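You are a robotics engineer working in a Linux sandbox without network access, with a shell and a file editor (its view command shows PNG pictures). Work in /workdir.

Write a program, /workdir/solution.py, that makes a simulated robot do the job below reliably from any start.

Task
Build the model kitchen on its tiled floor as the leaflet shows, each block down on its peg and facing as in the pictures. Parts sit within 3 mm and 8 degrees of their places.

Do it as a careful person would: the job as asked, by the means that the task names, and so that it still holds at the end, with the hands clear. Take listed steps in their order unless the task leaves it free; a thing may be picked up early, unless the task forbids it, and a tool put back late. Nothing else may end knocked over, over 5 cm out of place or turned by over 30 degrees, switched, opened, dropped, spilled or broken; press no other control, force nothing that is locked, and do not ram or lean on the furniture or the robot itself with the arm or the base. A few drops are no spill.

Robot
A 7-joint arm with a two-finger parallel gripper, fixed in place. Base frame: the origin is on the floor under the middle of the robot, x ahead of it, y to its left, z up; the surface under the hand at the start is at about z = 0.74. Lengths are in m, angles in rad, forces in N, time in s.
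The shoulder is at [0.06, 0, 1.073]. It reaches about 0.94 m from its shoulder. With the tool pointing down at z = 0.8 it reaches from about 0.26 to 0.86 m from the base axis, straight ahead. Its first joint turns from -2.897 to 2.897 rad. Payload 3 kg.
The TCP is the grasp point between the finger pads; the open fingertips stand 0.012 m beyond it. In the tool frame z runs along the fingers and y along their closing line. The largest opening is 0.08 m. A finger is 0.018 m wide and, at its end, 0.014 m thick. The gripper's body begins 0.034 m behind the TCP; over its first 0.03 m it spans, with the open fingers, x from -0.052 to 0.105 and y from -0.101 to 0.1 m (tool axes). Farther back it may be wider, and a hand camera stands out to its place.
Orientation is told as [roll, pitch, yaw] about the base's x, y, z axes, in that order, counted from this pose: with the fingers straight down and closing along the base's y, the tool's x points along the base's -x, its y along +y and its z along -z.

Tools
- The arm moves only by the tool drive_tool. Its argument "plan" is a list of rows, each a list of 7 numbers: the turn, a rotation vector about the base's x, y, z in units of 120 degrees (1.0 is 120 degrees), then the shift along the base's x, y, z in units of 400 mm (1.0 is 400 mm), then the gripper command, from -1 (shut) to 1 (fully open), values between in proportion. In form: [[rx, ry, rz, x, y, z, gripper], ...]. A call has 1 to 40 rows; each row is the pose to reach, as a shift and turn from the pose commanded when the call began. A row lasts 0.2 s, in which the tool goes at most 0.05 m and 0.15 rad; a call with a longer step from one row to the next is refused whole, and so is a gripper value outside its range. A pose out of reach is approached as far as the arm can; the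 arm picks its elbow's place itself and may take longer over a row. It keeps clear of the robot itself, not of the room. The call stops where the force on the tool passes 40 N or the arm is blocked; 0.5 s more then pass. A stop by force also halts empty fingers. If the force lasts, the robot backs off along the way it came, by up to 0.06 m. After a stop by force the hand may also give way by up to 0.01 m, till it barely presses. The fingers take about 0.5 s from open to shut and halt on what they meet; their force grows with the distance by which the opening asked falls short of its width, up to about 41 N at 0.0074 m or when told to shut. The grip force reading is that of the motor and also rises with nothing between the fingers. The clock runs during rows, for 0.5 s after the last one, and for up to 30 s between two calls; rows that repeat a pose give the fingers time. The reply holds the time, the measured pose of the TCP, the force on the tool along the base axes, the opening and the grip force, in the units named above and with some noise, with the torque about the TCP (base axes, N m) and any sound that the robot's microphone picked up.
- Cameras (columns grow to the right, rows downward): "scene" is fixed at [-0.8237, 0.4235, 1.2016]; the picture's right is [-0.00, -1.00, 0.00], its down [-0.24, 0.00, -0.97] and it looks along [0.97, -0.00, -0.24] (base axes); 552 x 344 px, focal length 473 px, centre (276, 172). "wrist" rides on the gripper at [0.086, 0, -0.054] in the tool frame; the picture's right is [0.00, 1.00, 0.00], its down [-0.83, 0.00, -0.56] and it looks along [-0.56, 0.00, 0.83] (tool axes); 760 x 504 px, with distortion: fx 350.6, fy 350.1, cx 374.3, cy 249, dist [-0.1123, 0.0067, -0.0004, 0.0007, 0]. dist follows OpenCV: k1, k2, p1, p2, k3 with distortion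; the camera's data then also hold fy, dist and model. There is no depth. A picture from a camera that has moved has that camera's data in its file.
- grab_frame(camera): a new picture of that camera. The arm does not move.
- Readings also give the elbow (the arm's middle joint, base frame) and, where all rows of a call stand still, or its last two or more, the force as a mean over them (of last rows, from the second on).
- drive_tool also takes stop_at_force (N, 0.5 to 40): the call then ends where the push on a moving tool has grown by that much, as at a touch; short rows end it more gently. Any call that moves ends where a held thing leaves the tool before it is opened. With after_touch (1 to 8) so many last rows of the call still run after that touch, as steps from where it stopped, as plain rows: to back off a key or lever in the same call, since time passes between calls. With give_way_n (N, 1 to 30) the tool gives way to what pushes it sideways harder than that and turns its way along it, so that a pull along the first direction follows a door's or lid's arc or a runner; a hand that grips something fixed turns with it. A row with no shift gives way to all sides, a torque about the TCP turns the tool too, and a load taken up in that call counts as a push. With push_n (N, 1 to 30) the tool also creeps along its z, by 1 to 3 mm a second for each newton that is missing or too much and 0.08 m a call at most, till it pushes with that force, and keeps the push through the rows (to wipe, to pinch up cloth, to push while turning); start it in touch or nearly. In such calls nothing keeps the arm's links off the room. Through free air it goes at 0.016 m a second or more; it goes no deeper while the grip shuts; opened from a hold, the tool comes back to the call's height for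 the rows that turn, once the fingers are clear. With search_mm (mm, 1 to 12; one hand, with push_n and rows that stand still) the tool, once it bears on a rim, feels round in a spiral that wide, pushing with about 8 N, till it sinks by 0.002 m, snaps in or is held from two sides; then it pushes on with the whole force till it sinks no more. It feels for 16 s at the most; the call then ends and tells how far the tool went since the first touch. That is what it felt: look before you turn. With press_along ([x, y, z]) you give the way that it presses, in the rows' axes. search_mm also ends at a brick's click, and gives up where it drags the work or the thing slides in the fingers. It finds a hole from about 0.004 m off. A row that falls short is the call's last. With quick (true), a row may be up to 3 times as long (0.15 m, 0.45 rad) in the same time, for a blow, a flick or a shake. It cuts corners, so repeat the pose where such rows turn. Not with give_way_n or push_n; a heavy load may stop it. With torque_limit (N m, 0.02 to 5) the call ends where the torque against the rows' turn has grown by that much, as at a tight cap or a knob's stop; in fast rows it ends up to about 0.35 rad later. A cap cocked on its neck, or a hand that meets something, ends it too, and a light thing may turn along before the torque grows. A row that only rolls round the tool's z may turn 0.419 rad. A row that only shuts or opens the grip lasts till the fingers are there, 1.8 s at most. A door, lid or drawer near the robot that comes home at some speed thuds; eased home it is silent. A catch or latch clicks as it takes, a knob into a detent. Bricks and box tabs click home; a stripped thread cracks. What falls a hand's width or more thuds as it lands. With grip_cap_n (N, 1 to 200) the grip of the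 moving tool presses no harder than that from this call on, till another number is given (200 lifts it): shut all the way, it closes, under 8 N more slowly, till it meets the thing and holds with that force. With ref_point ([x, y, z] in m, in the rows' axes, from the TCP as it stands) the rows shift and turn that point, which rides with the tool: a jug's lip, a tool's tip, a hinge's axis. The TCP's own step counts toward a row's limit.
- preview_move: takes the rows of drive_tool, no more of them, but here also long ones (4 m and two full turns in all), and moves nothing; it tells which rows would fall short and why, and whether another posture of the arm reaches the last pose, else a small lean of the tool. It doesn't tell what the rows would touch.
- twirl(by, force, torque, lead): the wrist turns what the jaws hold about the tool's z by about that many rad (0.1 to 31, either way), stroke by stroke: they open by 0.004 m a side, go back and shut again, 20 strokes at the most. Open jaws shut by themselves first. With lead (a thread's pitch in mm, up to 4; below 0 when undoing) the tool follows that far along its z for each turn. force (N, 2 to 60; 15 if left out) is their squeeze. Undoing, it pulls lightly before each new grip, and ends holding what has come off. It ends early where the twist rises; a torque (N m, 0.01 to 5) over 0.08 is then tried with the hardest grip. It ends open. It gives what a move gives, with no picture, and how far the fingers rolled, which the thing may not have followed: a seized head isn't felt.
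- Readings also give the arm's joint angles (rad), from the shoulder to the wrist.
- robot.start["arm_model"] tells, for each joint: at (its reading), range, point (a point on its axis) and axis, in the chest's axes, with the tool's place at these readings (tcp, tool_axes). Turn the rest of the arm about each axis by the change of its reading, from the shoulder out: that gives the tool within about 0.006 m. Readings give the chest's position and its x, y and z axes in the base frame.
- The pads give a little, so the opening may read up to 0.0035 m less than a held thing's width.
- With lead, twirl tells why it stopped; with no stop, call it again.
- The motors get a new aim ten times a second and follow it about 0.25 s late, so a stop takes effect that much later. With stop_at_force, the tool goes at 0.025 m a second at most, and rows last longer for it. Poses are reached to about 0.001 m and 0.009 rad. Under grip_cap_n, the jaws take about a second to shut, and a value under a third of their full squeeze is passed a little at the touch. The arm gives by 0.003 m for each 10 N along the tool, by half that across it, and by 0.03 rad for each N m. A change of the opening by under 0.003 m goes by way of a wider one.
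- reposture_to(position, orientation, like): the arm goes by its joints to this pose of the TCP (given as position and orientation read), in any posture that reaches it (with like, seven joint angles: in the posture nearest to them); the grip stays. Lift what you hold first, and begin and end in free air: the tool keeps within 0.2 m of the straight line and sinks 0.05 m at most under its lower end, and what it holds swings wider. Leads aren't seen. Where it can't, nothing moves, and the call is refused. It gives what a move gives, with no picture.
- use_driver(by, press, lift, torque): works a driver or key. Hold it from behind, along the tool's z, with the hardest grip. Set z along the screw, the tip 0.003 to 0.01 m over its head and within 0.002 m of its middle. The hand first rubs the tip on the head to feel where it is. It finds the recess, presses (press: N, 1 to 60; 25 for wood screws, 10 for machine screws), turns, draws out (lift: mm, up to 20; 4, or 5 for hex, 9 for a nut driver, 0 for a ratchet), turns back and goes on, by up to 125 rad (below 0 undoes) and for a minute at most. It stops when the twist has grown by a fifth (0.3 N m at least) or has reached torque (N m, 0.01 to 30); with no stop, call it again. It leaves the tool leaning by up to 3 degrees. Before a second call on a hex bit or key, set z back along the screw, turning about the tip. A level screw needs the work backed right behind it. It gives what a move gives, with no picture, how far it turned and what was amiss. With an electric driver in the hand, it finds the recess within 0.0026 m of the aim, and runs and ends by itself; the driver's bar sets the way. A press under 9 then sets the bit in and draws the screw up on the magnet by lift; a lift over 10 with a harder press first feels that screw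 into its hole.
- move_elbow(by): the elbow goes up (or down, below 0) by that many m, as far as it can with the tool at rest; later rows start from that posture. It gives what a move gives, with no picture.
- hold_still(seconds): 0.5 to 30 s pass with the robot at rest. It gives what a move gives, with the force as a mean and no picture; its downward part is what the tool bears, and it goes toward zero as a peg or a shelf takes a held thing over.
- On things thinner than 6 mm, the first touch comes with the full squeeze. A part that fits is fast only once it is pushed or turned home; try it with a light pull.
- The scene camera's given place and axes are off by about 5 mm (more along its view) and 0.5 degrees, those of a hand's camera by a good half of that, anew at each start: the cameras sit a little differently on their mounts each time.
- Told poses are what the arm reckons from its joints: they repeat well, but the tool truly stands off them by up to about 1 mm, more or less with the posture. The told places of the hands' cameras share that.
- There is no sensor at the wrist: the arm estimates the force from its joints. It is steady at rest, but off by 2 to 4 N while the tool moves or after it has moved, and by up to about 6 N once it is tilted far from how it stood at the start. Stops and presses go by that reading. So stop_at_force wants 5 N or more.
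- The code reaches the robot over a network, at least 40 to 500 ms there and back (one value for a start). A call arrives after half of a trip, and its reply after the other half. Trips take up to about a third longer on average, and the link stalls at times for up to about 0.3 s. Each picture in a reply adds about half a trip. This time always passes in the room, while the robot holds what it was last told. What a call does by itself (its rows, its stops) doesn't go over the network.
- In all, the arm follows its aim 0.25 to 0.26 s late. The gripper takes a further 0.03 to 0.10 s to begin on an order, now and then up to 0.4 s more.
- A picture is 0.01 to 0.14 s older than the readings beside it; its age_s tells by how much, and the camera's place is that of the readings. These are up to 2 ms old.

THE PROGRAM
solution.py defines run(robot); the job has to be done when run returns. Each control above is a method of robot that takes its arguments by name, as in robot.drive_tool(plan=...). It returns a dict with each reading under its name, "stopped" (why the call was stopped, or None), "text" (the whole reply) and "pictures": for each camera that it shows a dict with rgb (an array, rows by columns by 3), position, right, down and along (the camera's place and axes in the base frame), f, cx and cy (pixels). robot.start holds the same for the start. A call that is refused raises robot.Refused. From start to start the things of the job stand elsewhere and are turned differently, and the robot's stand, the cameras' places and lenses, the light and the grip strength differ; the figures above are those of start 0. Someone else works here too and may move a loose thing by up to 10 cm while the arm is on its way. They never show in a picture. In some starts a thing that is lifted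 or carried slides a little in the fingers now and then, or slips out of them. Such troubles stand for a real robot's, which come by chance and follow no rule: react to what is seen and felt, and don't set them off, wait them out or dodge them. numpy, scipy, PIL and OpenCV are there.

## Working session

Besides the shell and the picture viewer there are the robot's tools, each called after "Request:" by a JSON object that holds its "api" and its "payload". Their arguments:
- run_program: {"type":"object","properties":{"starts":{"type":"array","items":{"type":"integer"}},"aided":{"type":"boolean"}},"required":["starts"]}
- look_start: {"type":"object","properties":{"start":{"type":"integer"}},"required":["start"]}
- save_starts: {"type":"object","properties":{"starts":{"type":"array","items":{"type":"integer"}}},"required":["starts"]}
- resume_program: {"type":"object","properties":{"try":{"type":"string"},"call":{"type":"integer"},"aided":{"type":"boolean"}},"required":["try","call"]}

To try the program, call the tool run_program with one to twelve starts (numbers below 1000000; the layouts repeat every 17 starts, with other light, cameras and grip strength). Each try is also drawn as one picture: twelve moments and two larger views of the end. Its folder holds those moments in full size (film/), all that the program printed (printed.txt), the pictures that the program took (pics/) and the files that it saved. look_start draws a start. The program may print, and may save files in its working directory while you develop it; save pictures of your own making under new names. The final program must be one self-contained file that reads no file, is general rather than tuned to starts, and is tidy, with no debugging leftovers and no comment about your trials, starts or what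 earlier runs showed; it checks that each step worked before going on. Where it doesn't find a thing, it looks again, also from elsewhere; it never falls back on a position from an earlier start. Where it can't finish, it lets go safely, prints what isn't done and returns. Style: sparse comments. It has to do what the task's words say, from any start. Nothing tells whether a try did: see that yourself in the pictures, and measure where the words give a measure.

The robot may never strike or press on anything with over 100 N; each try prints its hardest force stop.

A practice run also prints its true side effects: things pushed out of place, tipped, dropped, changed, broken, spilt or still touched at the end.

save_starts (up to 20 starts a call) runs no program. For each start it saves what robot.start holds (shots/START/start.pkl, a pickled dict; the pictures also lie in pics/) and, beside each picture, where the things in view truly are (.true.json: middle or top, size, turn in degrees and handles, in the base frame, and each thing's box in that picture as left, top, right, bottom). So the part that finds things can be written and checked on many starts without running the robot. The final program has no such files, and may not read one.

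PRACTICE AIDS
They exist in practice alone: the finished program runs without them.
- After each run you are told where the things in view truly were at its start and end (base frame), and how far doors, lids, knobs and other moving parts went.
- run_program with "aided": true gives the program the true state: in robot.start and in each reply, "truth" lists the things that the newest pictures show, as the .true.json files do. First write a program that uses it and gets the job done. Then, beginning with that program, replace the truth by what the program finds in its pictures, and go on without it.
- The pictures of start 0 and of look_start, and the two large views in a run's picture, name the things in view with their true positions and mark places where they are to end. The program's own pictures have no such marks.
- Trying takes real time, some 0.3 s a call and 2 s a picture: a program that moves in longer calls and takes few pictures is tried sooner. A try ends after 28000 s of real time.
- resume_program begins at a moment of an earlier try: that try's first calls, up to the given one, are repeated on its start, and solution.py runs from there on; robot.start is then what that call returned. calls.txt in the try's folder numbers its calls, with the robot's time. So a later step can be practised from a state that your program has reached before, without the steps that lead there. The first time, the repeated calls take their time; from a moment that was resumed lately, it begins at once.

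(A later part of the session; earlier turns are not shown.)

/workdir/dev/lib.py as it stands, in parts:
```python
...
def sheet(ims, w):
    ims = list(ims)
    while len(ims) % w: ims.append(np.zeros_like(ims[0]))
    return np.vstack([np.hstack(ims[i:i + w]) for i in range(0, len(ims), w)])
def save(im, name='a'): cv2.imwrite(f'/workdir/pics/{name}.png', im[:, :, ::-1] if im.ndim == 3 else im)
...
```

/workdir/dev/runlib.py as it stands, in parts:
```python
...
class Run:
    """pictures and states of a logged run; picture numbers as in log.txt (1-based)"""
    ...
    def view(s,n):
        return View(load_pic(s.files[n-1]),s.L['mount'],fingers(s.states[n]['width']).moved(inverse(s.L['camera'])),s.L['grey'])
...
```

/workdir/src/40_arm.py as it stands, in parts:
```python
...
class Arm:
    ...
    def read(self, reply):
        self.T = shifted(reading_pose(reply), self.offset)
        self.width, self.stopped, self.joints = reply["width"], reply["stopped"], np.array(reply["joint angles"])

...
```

View /workdir/pics/a.png

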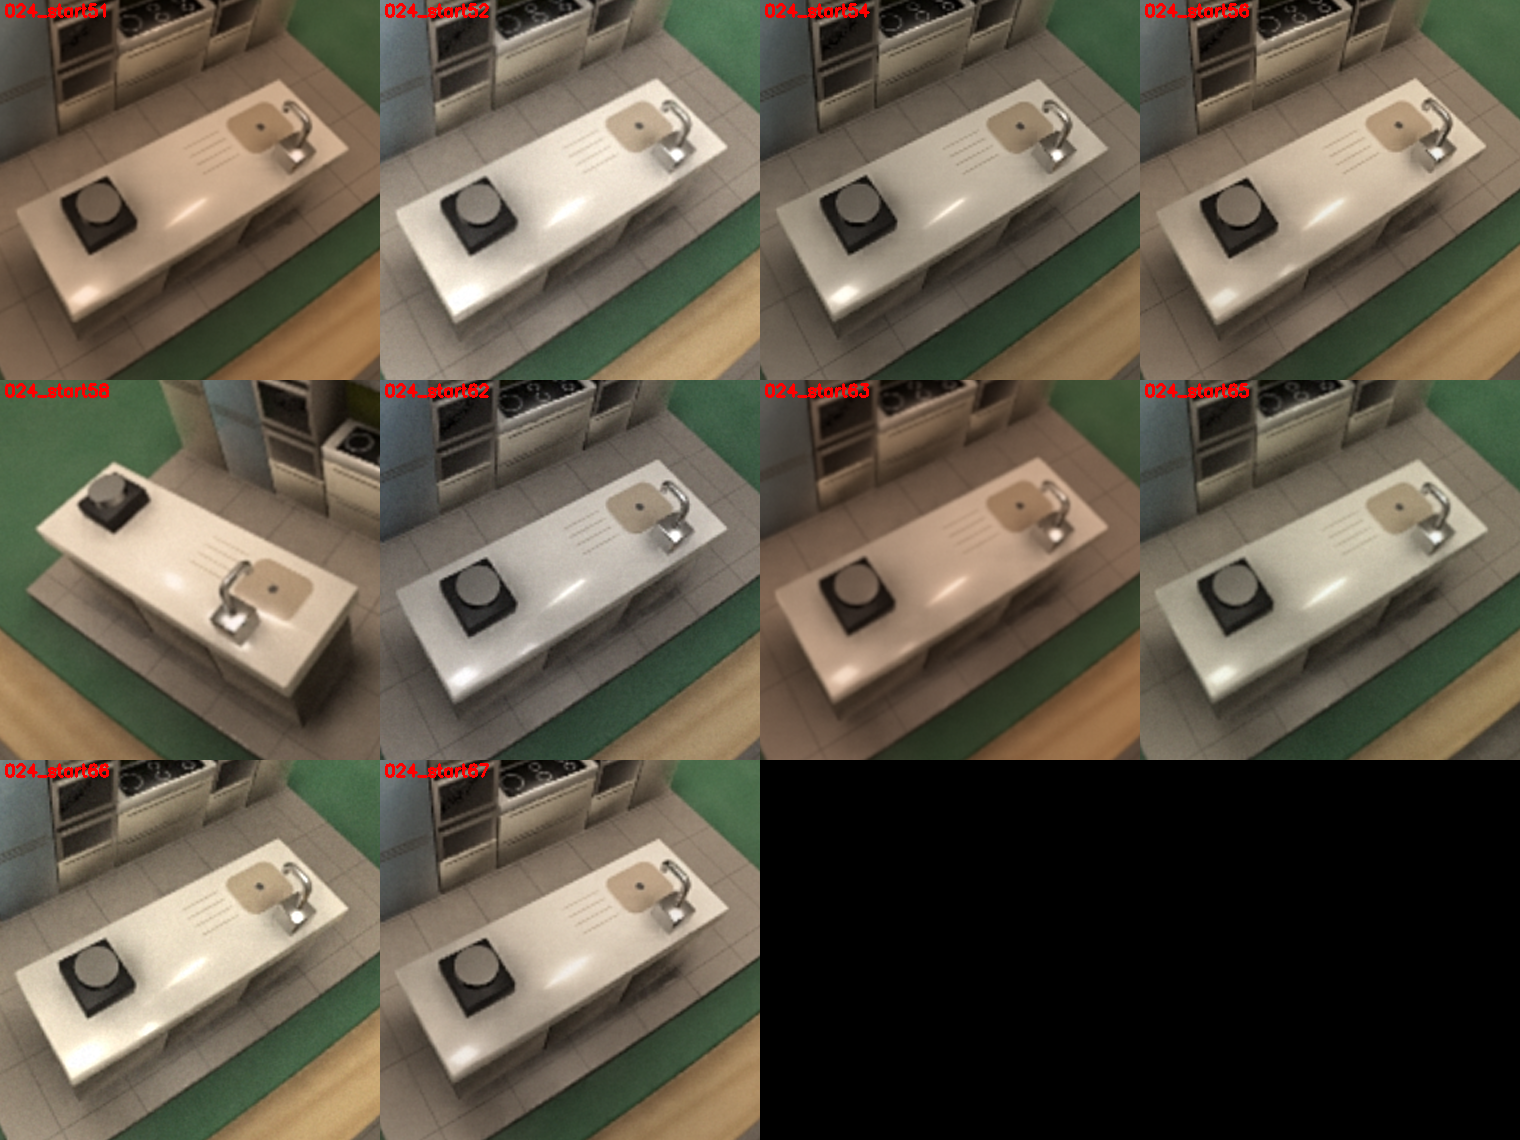

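```bash
cd /workdir; grep -n '!!' runs/024_start60/log.txt; n=$(grep -n '!!' runs/024_start60/log.txt | head -1 | cut -d: -f1); sed -n "$((n-45)),$((n+60))p" runs/024_start60/log.txt | cut -c1-230
```

```text
115:# !! watch the cupboard is no longer where it was
859:# !! travel the arm did not get where it was sent
892:# !! travel the arm did not get where it was sent
927:# !! travel the arm did not get where it was sent
959:# !! travel the arm did not get where it was sent
994:# !! travel the arm did not get where it was sent
#     refit (-0.5,157.7,-8.8 y0.3 t0.0) 0.7615
#     orient island top [ -0.  187.2 187.2 196.8]
# take <island top (-0.3,157.7,-8.7 y0.2 t0.6) riv0> grasp(w54 c0.33 at[-0.  0. 12.] z[ 0.  0. -1.] x[-1.  0. -0.])
  42 t=126 cpu=74 n=20  [0.5851, 0.3446, 0.8291] w 0.076 F [1.0, -1.3, 0.0] q 0.7 0.6 -0.1 1.9 0.1 0.7 1.3  
  43 pic 21
#     refit (0.2,158.1,-9.0 y0.0 t0.0) 0.9319
#     refit (-0.6,158.0,-8.9 y-0.0 t0.0) 0.7460
  44 t=127 cpu=74 n=1  [0.5844, 0.3448, 0.8232] w 0.076 F [1.1, -1.4, 0.6] q 0.7 0.6 -0.1 1.9 0.1 0.6 1.3  
  45 t=130 cpu=74 n=13 {'stop_at_force': 8} [0.5854, 0.3446, 0.7726] w 0.076 F [0.5, -1.3, 0.5] q 0.7 0.7 -0.1 1.9 0.1 0.6 1.3  
  46 t=131 cpu=74 n=3 {'stop_at_force': 8} [0.5838, 0.3451, 0.7686] w 0.076 F [0.4, -0.4, 0.6] q 0.7 0.7 -0.1 1.9 0.1 0.5 1.3  
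  47 t=132 cpu=74 n=1  [0.5838, 0.345, 0.7686] w 0.0533 F [0.0, -0.5, 0.1] q 0.7 0.7 -0.1 1.9 0.1 0.5 1.3  
  48 t=134 cpu=74 n=4  [0.5834, 0.3445, 0.7938] w 0.0533 F [1.7, -0.9, -1.2] q 0.7 0.7 -0.1 1.9 0.1 0.6 1.3  
  49 pic 22
# check_hold  =>  share 0.85 d [-1.3  0.1  0.2] rot [-0.  -0.  -0.1]
# put (-539.9,-79.8,-19.5 y-90.0 t0.0) None
  50 t=141 cpu=75 n=27  [0.2582, 0.4727, 0.8583] w 0.0533 F [0.6, -0.5, -1.1] q 0.6 0.3 0.5 2.4 -0.3 0.5 -0.6  
  51 t=145 cpu=75 n=20  [0.0358, 0.5593, 0.7758] w 0.0533 F [0.1, -1.5, 1.0] q 0.9 0.7 0.7 2.1 -0.9 0.6 -1.7  
  52 pic 23
# check_hold  =>  share 0.80 d [-1.3  0.1  0.2] rot [-0.  -0.  -0.1]
  53 t=147 cpu=75 n=3 {'stop_at_force': 8} [0.0363, 0.5591, 0.7675] w 0.0533 F [0.0, -1.8, 0.1] q 0.9 0.8 0.7 2.1 -0.9 0.6 -1.7  
  54 t=148 cpu=75 n=1 {'stop_at_force': 8} [0.0356, 0.5603, 0.7675] w 0.0533 F [0.1, -0.8, 0.1] q 0.9 0.8 0.7 2.1 -0.9 0.6 -1.7  
  55 t=149 cpu=75 n=2  [0.0358, 0.5588, 0.7671] w 0.0533 F [-0.5, -0.6, -0.3] q 0.9 0.8 0.7 2.1 -0.9 0.6 -1.7  
  56 t=150 cpu=75 n=2  [0.0368, 0.5592, 0.7669] w 0.0533 F [-0.3, -0.9, -0.4] q 0.9 0.8 0.7 2.1 -0.9 0.6 -1.7  
  57 t=151 cpu=75 n=2  [0.0359, 0.5595, 0.7678] w 0.0533 F [0.0, -0.7, -0.4] q 0.9 0.8 0.7 2.1 -0.9 0.6 -1.7  
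  58 t=153 cpu=75 n=17 {'stop_at_force': 7} [0.0357, 0.5598, 0.7585] w 0.0533 F [-0.9, -1.7, 1.3] q 0.9 0.8 0.7 2.1 -0.9 0.6 -1.7 stopped in row 9: the force on the tool changed by as much as was asked; th 
# lower (-539.9,-79.8,-19.5 y-90.0 t0.0) => 0.0003 (-540.5,-79.8,-19.2 y-89.8 t0.1)
  59 t=154 cpu=75 n=1  [0.0357, 0.5598, 0.7585] w 0.0653 F [-0.6, -1.4, 0.8] q 0.9 0.8 0.7 2.1 -0.9 0.6 -1.7  
  60 t=156 cpu=76 n=6  [0.036, 0.5589, 0.8186] w 0.0653 F [0.6, -1.2, -0.2] q 0.8 0.7 0.8 2.1 -0.8 0.7 -1.8  
  61 pic 24
#     refit (-540.4,-79.6,-19.3 y-89.7 t0.0) 0.9340
#     refit (-540.4,-79.6,-19.3 y-89.7 t0.0) 0.9340
# inspect <wide drawer (-281.7,102.5,11.2 y-4.9 t0.1) riv0>
  62 t=187 cpu=130 n=0 {'by': 0.3} [0.0359, 0.5592, 0.8186] w 0.0653 F [0.5, -1.6, 0.1] q 1.2 0.5 0.4 2.2 -0.4 0.5 -2.0  
  63 t=194 cpu=130 n=27  [0.2986, 0.5073, 0.8519] w 0.0799 F [1.1, -0.5, -0.4] q 1.3 0.4 -0.1 2.3 0.0 0.4 -0.1  
  64 t=195 cpu=130 n=7  [0.3415, 0.5, 0.8468] w 0.0799 F [-0.3, -1.5, 1.9] q 1.3 0.4 -0.2 2.2 0.1 0.4 0.2  
  65 pic 25
#     refit (-281.8,102.8,11.4 y-5.3 t0.0) 0.7205
#     refit (-281.8,102.7,11.3 y-5.1 t0.0) 0.7946
#     orient wide drawer [ -0.   47.2 141.7 155.2]
# take <wide drawer (-281.8,102.7,11.4 y-5.1 t0.2) riv0> grasp(w72 c1.00 at[ 0. -4.  3.] z[ 0.  0. -1.] x[ 0. -1. -0.])
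  66 t=204 cpu=137 n=7  [0.344, 0.5012, 0.8409] w 0.0799 F [-0.6, -1.9, 0.5] q 1.2 0.4 -0.2 2.1 0.1 0.6 0.3  
  67 pic 26
#     refit (-281.8,103.0,11.3 y-5.3 t0.0) 0.7559
#     refit (-281.8,102.8,11.5 y-5.1 t0.0) 0.7644
# absent <cupboard (-415.4,77.8,8.5 y168.3 t88.1) riv4>   => True 0.24 0.56
# !! watch the cupboard is no longer where it was
  68 t=206 cpu=137 n=7 {'stop_at_force': 8} [0.3444, 0.5011, 0.8712] w 0.0799 F [-0.3, 0.1, -0.2] q 1.2 0.4 -0.2 2.1 0.1 0.6 0.3  
# recover 
  69 t=207 cpu=137 n=2  [0.3439, 0.5009, 0.9338] w 0.0799 F [0.0, -0.8, 0.0] q 1.2 0.3 -0.2 2.1 0.1 0.8 0.3  
  70 t=211 cpu=137 n=17  [0.189, 0.6562, 0.9847] w 0.0799 F [0.3, -0.9, -1.0] q 1.5 0.6 -0.2 1.4 0.3 1.4 1.6  
  71 pic 27
  72 t=215 cpu=137 n=16  [0.1585, 0.5675, 0.9847] w 0.0799 F [0.3, 0.3, -0.4] q 1.5 0.3 -0.1 1.9 -0.0 1.2 0.7  
  73 pic 28
  74 t=218 cpu=137 n=10  [0.2193, 0.5057, 0.9851] w 0.0799 F [-0.7, -1.3, 1.2] q 1.3 0.1 -0.1 2.2 0.3 1.0 0.2  
  75 pic 29
  76 t=222 cpu=137 n=16  [0.3091, 0.5355, 0.9853] w 0.0799 F [-1.1, -0.6, 1.0] q 1.2 0.4 -0.1 1.7 0.1 1.3 -0.8  
  77 pic 30
  78 t=228 cpu=138 n=26  [0.3087, 0.6234, 0.9522] w 0.0799 F [-0.2, -2.4, -0.2] q 1.1 1.0 -0.2 0.8 0.6 1.9 0.8  
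  79 pic 31
# absent <coffee machine (-415.0,-9.6,20.3 y-171.5 t0.3) riv0>  => True 0.07 1.39
# update  [-0.65549473 -0.20245636] [-0.17549473  0.27754364] => None missing []
# <larder (198.3,-107.2,59.1 y0.7 t0.1) riv1>
# <larder (257.8,316.4,-4.6 y-172.6 t90.0) riv3>
# <wide drawer (-281.8,102.8,11.5 y-5.1 t0.0) riv0>
# <fridge (412.9,82.2,59.2 y119.7 t0.3) riv0>
# <cupboard (-152.5,135.8,7.6 y9.6 t0.7) riv6>
# <low drawer (-351.9,-106.8,0.9 y49.5 t0.2) riv3>
# <splashback (-140.7,-153.0,-18.3 y-151.1 t89.7) riv2>
# <oven (-263.8,184.8,20.3 y-108.2 t0.2) riv0>
# <low drawer (-294.0,254.6,-8.2 y120.9 t0.6) riv3>
# <island unit (276.2,-43.2,10.8 y0.7 t0.5) riv1>
# <island unit (353.2,-96.3,10.9 y175.6 t0.3) riv1>
# <hood (-371.9,253.8,-6.8 y179.8 t1.2) riv0>
# <island unit (375.5,231.4,5.3 y-15.6 t13.2) riv0>
# <hob (-296.8,2.6,-10.2 y-177.4 t0.1) riv0>
# <scale (197.1,129.0,-9.4 y137.5 t0.7) riv6>
# <tap (461.4,68.0,-17.4 y-98.2 t4.4) riv23>
# <island top (-540.4,-79.6,-19.3 y-89.7 t0.0) riv0>
# <cupboard (-416.3,74.3,9.0 y-12.2 t89.3) riv5>
# <coffee machine (-367.2,34.6,20.3 y-166.0 t0.1) riv0>
# take <wide drawer (-281.8,102.8,11.5 y-5.1 t0.0) riv0> grasp(w72 c1.00 at[ 0. -4.  3.] z[ 0.  0. -1.] x[ 0. -1. -0.])
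  80 t=241 cpu=147 n=17  [0.3434, 0.5025, 0.8419] w 0.0799 F [0.4, -0.4, 0.4] q 1.4 0.5 -0.4 2.1 0.3 0.6 0.2  
  81 pic 32
#     refit (-281.8,103.1,11.4 y-5.2 t0.0) 0.7828
#     refit (-281.8,103.0,11.4 y-5.2 t0.0) 0.7544
  82 t=242 cpu=147 n=1  [0.3449, 0.5025, 0.8359] w 0.0799 F [0.2, -0.4, 0.5] q 1.4 0.5 -0.3 2.1 0.3 0.6 0.2  
  83 t=245 cpu=147 n=13 {'stop_at_force': 8} [0.3429, 0.5022, 0.7846] w 0.0799 F [-0.1, -0.9, 1.0] q 1.4 0.6 -0.3 2.1 0.4 0.5 0.1  
  84 t=246 cpu=147 n=2 {'stop_at_force': 8} [0.3439, 0.5022, 0.7807] w 0.0799 F [-0.3, -0.9, 1.4] q 1.4 0.6 -0.3 2.1 0.4 0.5 0.1  
  85 t=248 cpu=147 n=1  [0.3434, 0.5023, 0.7802] w 0.0718 F [0.1, -0.9, 0.3] q 1.4 0.6 -0.3 2.1 0.4 0.5 0.1  
  86 t=249 cpu=147 n=4  [0.3437, 0.5024, 0.8055] w 0.0718 F [-0.4, -1.0, -0.5] q 1.4 0.6 -0.3 2.1 0.3 0.5 0.1  
  87 pic 33
# check_hold  =>  share 0.92 d [-0.7  0.1 -0.8] rot [-0.1  0.6  0.1]
# put (20.5,62.0,26.0 y-0.0 t0.0) slot
  88 t=253 cpu=147 n=16  [0.5278, 0.2585, 0.8127] w 0.0718 F [0.8, -0.9, -0.3] q 0.9 0.5 -0.4 2.3 0.4 0.5 -0.5  
  89 pic 34
# check_hold  =>  share 0.89 d [-0.7  0.1 -0.8] rot [-0.1  0.4  0.1]
  90 t=254 cpu=147 n=3 {'stop_at_force': 8} [0.5276, 0.2584, 0.8046] w 0.0718 F [1.1, -0.2, -1.2] q 0.9 0.5 -0.4 2.3 0.4 0.5 -0.6  
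  91 t=255 cpu=147 n=1 {'stop_at_force': 8} [0.5276, 0.2584, 0.8047] w 0.0718 F [0.8, -0.1, -1.2] q 0.9 0.5 -0.4 2.3 0.4 0.5 -0.6  
  92 t=256 cpu=147 n=2  [0.5289, 0.259, 0.8043] w 0.0718 F [0.7, 0.2, -1.2] q 0.9 0.5 -0.4 2.2 0.4 0.5 -0.6  
  93 t=257 cpu=147 n=2  [0.5278, 0.2586, 0.805] w 0.0718 F [0.4, -0.4, -1.2] q 0.9 0.5 -0.4 2.3 0.4 0.5 -0.6  
  94 t=260 cpu=147 n=17 {'stop_at_force': 7} [0.5279, 0.2592, 0.7954] w 0.0718 F [0.0, -0.8, 0.7] q 0.9 0.5 -0.4 2.2 0.4 0.5 -0.6 stopped in row 10: the force on the tool changed by as much as was asked; t 
# lower (20.1,62.1,27.1 y0.0 t0.2) => -0.0003 (19.8,62.3,26.7 y0.0 t0.2)
  95 t=260 cpu=147 n=1  [0.5278, 0.2592, 0.7953] w 0.0799 F [0.6, -0.6, 0.4] q 0.9 0.5 -0.4 2.2 0.4 0.5 -0.6  
  96 t=262 cpu=147 n=6  [0.5278, 0.2584, 0.8554] w 0.0799 F [0.1, -0.5, 0.6] q 1.0 0.4 -0.5 2.3 0.3 0.6 -0.5  
  97 pic 35
# misfit <wide drawer (20.5,62.0,26.0 y-0.0 t0.0) riv0>  => (20.2,62.1,25.6 y-0.1 t0.3) 0.6772 0.0007 
```

```bash
cd /workdir; sed -n "828,900p" runs/024_start60/log.txt | cut -c1-250
```

```text
#     locate share [  0.5 175.5]
  499 t=1031 cpu=235 n=3 {'stop_at_force': 8} [0.6092, 0.1832, 0.9009] w 0.04 F [-0.2, -2.7, -1.4] q -0.0 0.3 0.4 2.1 -0.2 0.7 -1.9  
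  500 t=1032 cpu=235 n=5 {'stop_at_force': 8} [0.6009, 0.1923, 0.9024] w 0.04 F [1.7, -1.7, -2.0] q -0.0 0.3 0.4 2.1 -0.2 0.7 -1.9  
  501 t=1033 cpu=235 n=2  [0.6002, 0.1924, 0.9013] w 0.04 F [0.9, -1.4, -2.1] q -0.0 0.3 0.4 2.1 -0.2 0.7 -1.9  
  502 t=1036 cpu=235 n=16 {'stop_at_force': 7} [0.6001, 0.1925, 0.8926] w 0.04 F [0.3, -2.4, 0.3] q -0.0 0.3 0.4 2.1 -0.2 0.7 -1.9 stopped in row 9: the force on the tool changed by as much as was asked; th 
# lower (117.8,61.7,74.0 y0.1 t0.1) => 0.0000 (117.6,61.6,74.0 y0.1 t0.2)
  503 t=1037 cpu=235 n=1  [0.6001, 0.1925, 0.8926] w 0.0518 F [0.0, -1.8, -0.4] q -0.0 0.3 0.4 2.1 -0.2 0.7 -1.9  
  504 t=1039 cpu=235 n=6  [0.5998, 0.1916, 0.9529] w 0.0518 F [0.8, -0.7, -1.3] q -0.0 0.2 0.4 2.1 -0.1 0.8 -1.9  
  505 pic 131
# misfit <larder (118.5,62.0,73.5 y-0.0 t0.0) riv0>  => (117.0,61.7,73.5 y0.2 t0.3) 0.6969 0.0019 
# inspect <island unit (276.2,-43.2,10.8 y0.7 t0.5) riv1>
  506 t=1044 cpu=236 n=17  [0.6349, 0.0004, 0.8454] w 0.0799 F [0.4, -0.5, -0.3] q -0.2 0.4 0.2 2.2 0.1 0.5 -1.3  
  507 pic 132
#     refit (275.8,-42.3,10.6 y0.8 t0.0) 0.7458
#     refit (276.2,-43.1,11.2 y0.5 t0.0) 0.7189
#     orient island unit [ -0.   20.5  35.8  42.8 128.3]
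# take <island unit (276.4,-43.1,11.3 y0.4 t0.3) riv0> grasp(w50 c1.00 at[ 0. -0.  4.] z[ 0.  0. -1.] x[ 0. -1. -0.])
  508 t=1048 cpu=237 n=10  [0.6367, 0.0062, 0.8419] w 0.0718 F [-0.6, -1.1, 0.3] q 0.0 0.4 -0.0 2.1 0.0 0.6 -0.8  
  509 pic 133
# creep [ 0.2 -0.2  0.5]
#     refit (276.3,-42.1,10.7 y0.7 t0.0) 0.7982
#     refit (276.3,-42.6,11.0 y0.7 t0.0) 0.7196
  510 t=1049 cpu=237 n=1  [0.6391, 0.0073, 0.8369] w 0.0718 F [-1.2, -1.9, 0.0] q 0.0 0.5 -0.0 2.1 0.0 0.6 -0.8  
  511 t=1052 cpu=238 n=13 {'stop_at_force': 8} [0.638, 0.0071, 0.7851] w 0.0718 F [0.0, -0.5, -0.7] q 0.0 0.6 -0.0 2.1 0.0 0.5 -0.8  
  512 t=1053 cpu=238 n=2 {'stop_at_force': 8} [0.6379, 0.0072, 0.782] w 0.0718 F [0.5, -1.1, -0.3] q 0.0 0.6 -0.0 2.1 0.0 0.5 -0.8  
  513 t=1055 cpu=238 n=1  [0.6379, 0.0071, 0.7819] w 0.0499 F [1.1, -0.5, -0.6] q 0.0 0.6 -0.0 2.1 0.0 0.5 -0.8  
  514 t=1056 cpu=238 n=4  [0.6375, 0.0071, 0.8073] w 0.0499 F [0.8, -0.9, -2.0] q 0.0 0.5 -0.0 2.1 0.0 0.5 -0.8  
  515 pic 134
# check_hold  =>  share 0.67 d [-0.8  0.1  0.3] rot [-0.1  0.3 -0.1]
# put (-81.5,-50.0,25.5 y-0.0 t0.0) slot
  516 t=1060 cpu=238 n=17  [0.4424, 0.1993, 0.8355] w 0.0499 F [0.2, -0.3, -1.4] q 0.4 0.1 0.0 2.6 -0.1 0.3 -0.2 stopped in row 13: the force on the tool passed its limit at 44 N (the read 
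# !! travel the arm did not get where it was sent
  517 t=1062 cpu=238 n=7 {'stop_at_force': 8} [0.4437, 0.199, 0.8667] w 0.0499 F [0.6, -2.1, 0.1] q 0.4 0.1 0.1 2.6 -0.1 0.4 -0.2  
# set_down 
  518 pic 135
# check_hold  =>  share 0.30 d [-0.3  0.1  0.3] rot [-0.1  1.  -0. ]
# put (190.1,-59.7,10.5 y60.0 t0.0) None 0.0150
  519 t=1071 cpu=244 n=15  [0.5645, 0.0559, 0.7992] w 0.0499 F [0.1, -1.1, 0.0] q -0.0 0.4 0.1 2.4 -0.1 0.4 -1.7  
  520 pic 136
# check_hold  =>  share 0.34 d [-0.1  0.1  6.9] rot [-0.1  3.1  0. ]
  521 t=1076 cpu=247 n=3 {'stop_at_force': 8} [0.5647, 0.0552, 0.7966] w 0.0499 F [1.7, -1.3, -0.6] q -0.1 0.4 0.2 2.3 -0.0 0.4 -1.7  
  522 t=1076 cpu=247 n=1 {'stop_at_force': 8} [0.5654, 0.0551, 0.7971] w 0.0499 F [0.9, -2.3, -1.3] q -0.1 0.4 0.2 2.4 -0.0 0.4 -1.7  
  523 t=1080 cpu=247 n=17 {'stop_at_force': 7} [0.5661, 0.0551, 0.7736] w 0.0499 F [-0.4, -1.9, 1.8] q -0.1 0.5 0.1 2.3 -0.0 0.3 -1.7 stopped in row 17: the force on the tool changed by as much as was asked; t 
# lower (190.1,-59.7,10.5 y60.0 t0.0) => -0.0143 (190.8,-59.2,-3.8 y60.2 t0.3)
  524 t=1082 cpu=247 n=1  [0.5661, 0.0551, 0.7736] w 0.0617 F [-0.8, -1.9, 1.0] q -0.1 0.5 0.1 2.3 -0.0 0.3 -1.7  
  525 t=1084 cpu=247 n=6  [0.5657, 0.052, 0.8331] w 0.0617 F [0.3, -1.1, 0.2] q -0.1 0.3 0.2 2.4 -0.0 0.5 -1.7  
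  526 pic 137
# creep [-0.  -0.1  0.9]
#     refit (190.7,-59.4,10.9 y60.4 t0.0) 0.7550
#     refit (190.7,-59.4,10.9 y60.4 t0.0) 0.7550
# take <island unit (190.7,-59.4,10.9 y60.4 t0.0) riv0> grasp(w50 c1.00 at[0. 5. 3.] z[ 0.  0. -1.] x[ 0. -1. -0.])
  527 t=1087 cpu=249 n=6  [0.5652, 0.0597, 0.8407] w 0.0679 F [0.2, -2.0, -0.3] q -0.0 0.3 0.1 2.4 -0.1 0.5 -1.7  
  528 pic 138
#     refit (190.6,-59.7,10.4 y60.8 t0.0) 0.7485
#     refit (190.7,-59.6,10.7 y60.7 t0.0) 0.7253
  529 t=1088 cpu=249 n=1  [0.5642, 0.0601, 0.8346] w 0.0679 F [0.1, -1.9, 0.1] q -0.0 0.3 0.1 2.4 -0.1 0.5 -1.6  
  530 t=1092 cpu=249 n=13 {'stop_at_force': 8} [0.5638, 0.0605, 0.7829] w 0.0679 F [0.6, -0.7, 0.7] q -0.0 0.5 0.1 2.3 -0.1 0.4 -1.6  
  531 t=1092 cpu=249 n=2 {'stop_at_force': 8} [0.5644, 0.0592, 0.7807] w 0.0679 F [-0.1, -0.2, 1.0] q -0.0 0.5 0.1 2.3 -0.1 0.3 -1.6  
  532 t=1094 cpu=249 n=1  [0.5645, 0.0593, 0.7803] w 0.0497 F [-0.5, 0.0, 0.4] q -0.0 0.5 0.1 2.3 -0.1 0.3 -1.6  
  533 t=1095 cpu=249 n=4  [0.5642, 0.0593, 0.8057] w 0.0497 F [0.4, -1.2, -1.8] q -0.0 0.4 0.1 2.4 -0.1 0.4 -1.6  
  534 pic 139
# check_hold  =>  share 0.75 d [-0.8  0.2  0.5] rot [-0.2  0.3  0.3]
# put (-81.5,-50.0,25.5 y-0.0 t0.0) slot
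  535 t=1099 cpu=249 n=15  [0.4521, 0.1884, 0.8352] w 0.0508 F [1.7, -1.6, 4.5] q 0.3 0.2 0.1 2.6 -0.0 0.3 -0.6 stopped in row 10: the force on the tool passed its limit at 46 N (the read 
# !! travel the arm did not get where it was sent
  536 t=1101 cpu=249 n=7 {'stop_at_force': 8} [0.4516, 0.1879, 0.8648] w 0.0499 F [-0.2, -1.2, 0.1] q 0.3 0.1 0.1 2.6 -0.0 0.4 -0.7  
# set_down 
  537 pic 140
# check_hold  =>  share 0.59 d [ 0.1  0.1 -3.5] rot [-0.5 -2.6  0.4]
# put (190.1,-59.7,10.5 y60.0 t0.0) None 0.0150
  538 t=1113 cpu=259 n=12  [0.5641, 0.0594, 0.7941] w 0.0499 F [-0.5, -1.1, -1.3] q 0.0 0.4 0.1 2.4 -0.2 0.3 -1.6  
  539 pic 141
# check_hold  =>  share 0.79 d [ 0.2  0.1 -3.3] rot [-0.7 -2.3  0.5]
```

View /workdir/runs/024_start60/film.png

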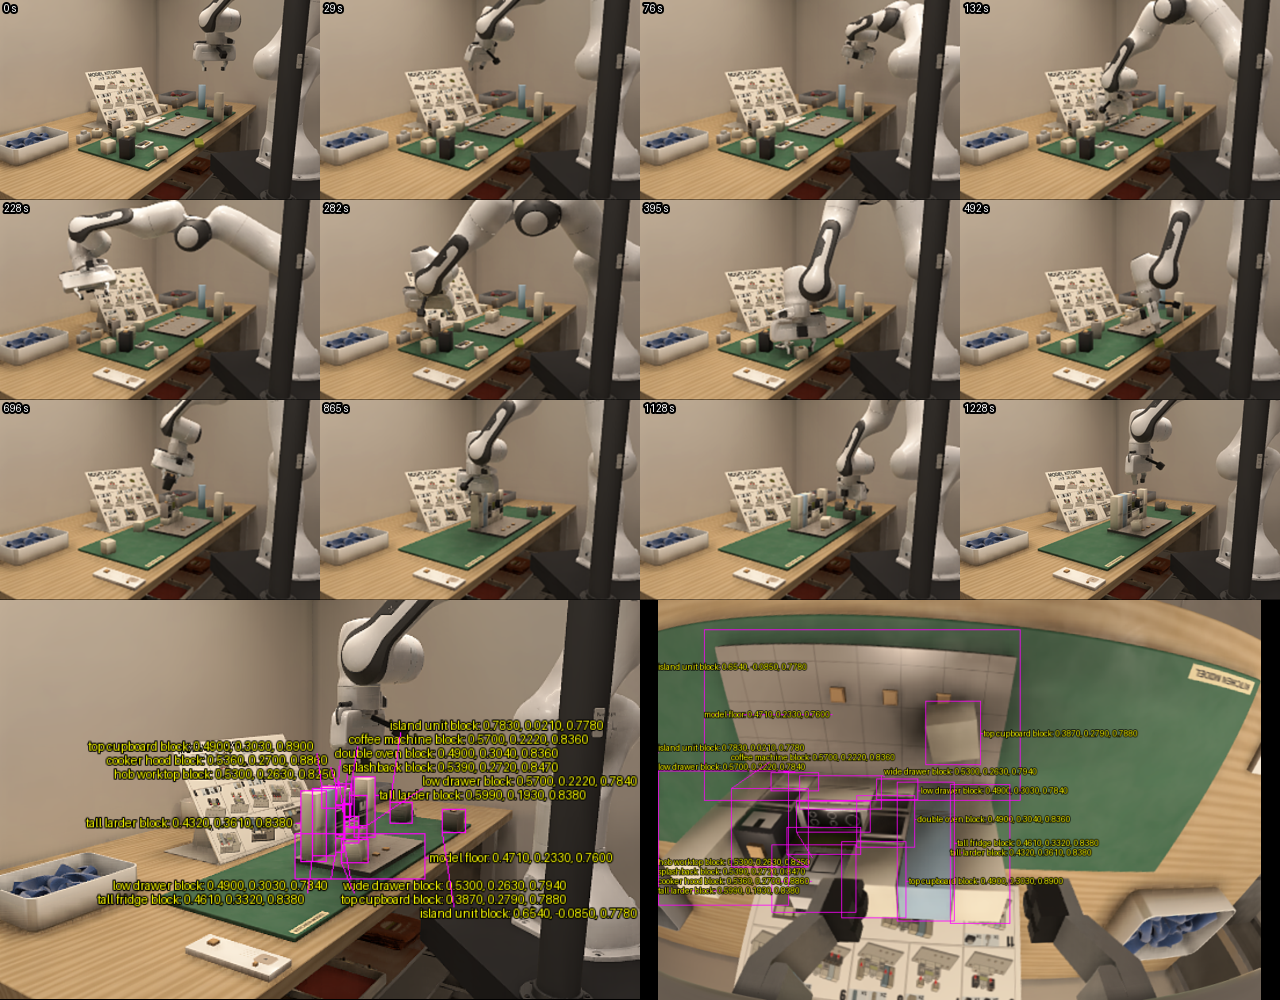

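```bash
cd /workdir; cat dev/runlib.py; cat dev/show.py; grep -n "def \(zoom\|sheet\|save\|draw\)" -A8 dev/lib.py | head -60; cat runs/024_start60/printed.txt | tail -12; ls runs/024_start60 runs/024_start60/film; python3 - <<'EOF'
exec(open("/workdir/dev/runlib.py").read())
R=Run('024_start60')
save(sheet([R.view(k).rgb for k in (131,134,135,136,139,140)],2))
EOF
```

```text
exec(open('/workdir/dev/lib.py').read())
KINDS={s.kind.name:s.kind for s in leaflet_steps()}
class Run:
    """pictures and states of a logged run; picture numbers as in log.txt (1-based)"""
    def __init__(s,name):
        s.dir=glob.glob(f'/workdir/runs/{name}')[0]; s.L=pickle.load(open(s.dir+'/log.pkl','rb'))
        s.files=[f for f in sorted(glob.glob(s.dir+'/pics/*wrist.png'),key=lambda f:int(f.split('/')[-1].split('_')[0]))][1:]
        s.bench=Bench.__new__(Bench)
        for k,v in s.L['bench'].items(): setattr(s.bench,k,Boxes(*v) if isinstance(v,tuple) else v)
        s.states={st['pic']:st for st in s.L['states']}
    def view(s,n):
        return View(load_pic(s.files[n-1]),s.L['mount'],fingers(s.states[n]['width']).moved(inverse(s.L['camera'])),s.L['grey'])
    def scene(s,n):
        sc=Scene(); sc.bench=copy.copy(s.bench); st=s.states[n]
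        if st['floor'] is not None: sc.bench.floor=st['floor']
        for name,T,slot,ways,insp in st['parts']:
            p=Part(KINDS[name],T); p.slot=None if slot is None else sc.slots[slot]; p.ways=ways; p.inspected=insp; sc.parts.append(p)
        return sc
    def part(s,sc,name,k=0): return [p for p in sc.parts if p.kind.name==name][k]
    def arm(s,n):
        st=int(s.dir.split('start')[1].split('_')[0])
        class R: start=pickle.load(open(f'/workdir/shots/{st%17}/start.pkl','rb'))
        a=Arm(R); a.camera,a.mount,a.grey,a.T,a.width=s.L['camera'],s.L['mount'],s.L['grey'],s.states[n]['T'],s.states[n]['width']; return a
    def fmt(s,T):
        L=inverse(s.bench.floor)@T
        return f'({L[0,3]*1000:.1f},{L[1,3]*1000:.1f},{L[2,3]*1000:.1f} y{math.degrees(heading(L)):.1f} t{math.degrees(math.acos(np.clip(L[2,2],-1,1))):.1f})'
def outline_pts(v,kind,T,others=Boxes()): return apply(T,kind.outline.points[kind.outline.visible(v,T,others)[0]])
def cover_zoom(v,p,half,n=300):
    w=copy.copy(v); w.rgb=np.uint8([[0,0,0],[255,255,255],[200,140,60],[0,150,60]])[v.cover]; return zoom(w,p,half,n)
# usage: show.py RUN KIND half n1 n2 ... : zoom on a part (held or in the scene) with the believed outline
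exec(open("/workdir/dev/runlib.py").read())
R=Run(sys.argv[1]); kind=KINDS[sys.argv[2]]; half=float(sys.argv[3]); ims=[]
for n in map(int,sys.argv[4:]):
    v=R.view(n); st=R.states[n]; nx=R.states.get(n+1,st); sc=R.scene(n)
    if st['held']==kind.name: T=v.told@inverse(R.L['camera'])@(nx['hold'] if nx['hold'] is not None else st['hold'])
    else:
        ps=[p for p in sc.parts if p.kind is kind] or [p for p in R.scene(n+1).parts if p.kind is kind]
        T=min(ps,key=lambda p:distance(p.T,st['T'])).T
    a=zoom(v,T[:3,3],half,300); cv2.putText(a,f'{sys.argv[1][4:]} {n}',(4,16),0,.5,(255,0,0),1)
    ims.append(np.vstack([a,zoom(v,T[:3,3],half,300,outline_pts(v,kind,T))]))
save(sheet(ims,min(5,len(ims))),os.environ.get('O','a'))
11:def sheet(ims, w):
12-    ims = list(ims)
13-    while len(ims) % w: ims.append(np.zeros_like(ims[0]))
14-    return np.vstack([np.hstack(ims[i:i + w]) for i in range(0, len(ims), w)])
15:def save(im, name='a'): cv2.imwrite(f'/workdir/pics/{name}.png', im[:, :, ::-1] if im.ndim == 3 else im)
16-def rectify(view, T, xr, yr, res):
17-    U, V = np.meshgrid(np.arange(xr[0], xr[1], res), np.arange(yr[1], yr[0], -res))
18-    uv = view.project(apply(T, np.stack([U, V, 0 * U], -1))).astype(np.float32)
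19-    return cv2.remap(view.rgb, uv, None, cv2.INTER_CUBIC)
20:def zoom(view, p, half, n=300, pts=None):
21-    c = view.project(np.array(p)); s = n / (2 * half * 350 / np.linalg.norm(p - view.eye))
22-    M = np.array([[-s, 0, n / 2 + s * c[0]], [0, -s, n / 2 + s * c[1]]])
23-    im = cv2.warpAffine(view.rgb, M, (n, n), flags=cv2.INTER_CUBIC)
24-    if pts is not None and len(pts):
25-        for q in view.project(pts) @ M[:, :2].T + M[:, 2]: cv2.circle(im, (int(q[0] + .5), int(q[1] + .5)), 1, (255, 0, 0), -1)
26-    return im
27-def mount_of(x): return pose(turn(x[:3]), x[3:6])
28-
Trying again: the cupboard is no longer where it was.
Trying again: the arm did not get where it was sent.
Trying again: the arm did not get where it was sent.
Trying again: the arm did not get where it was sent.
Trying again: the arm did not get where it was sent.
Trying again: the arm did not get where it was sent.
Stopped: DEV abort. Not in place: island unit, island unit, island unit, island top, tap, scale.
t=1228 cpu=286 pics=154 open=6
runs/024_start60:
calls.txt
film
film.png
log.pkl
log.txt
pics
printed.txt
solution.py

runs/024_start60/film:
00_0s.png
01_29s.png
02_76s.png
03_132s.png
04_228s.png
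05_282s.png
06_395s.png
07_492s.png
08_696s.png
09_865s.png
10_1128s.png
11_1228s.png
```

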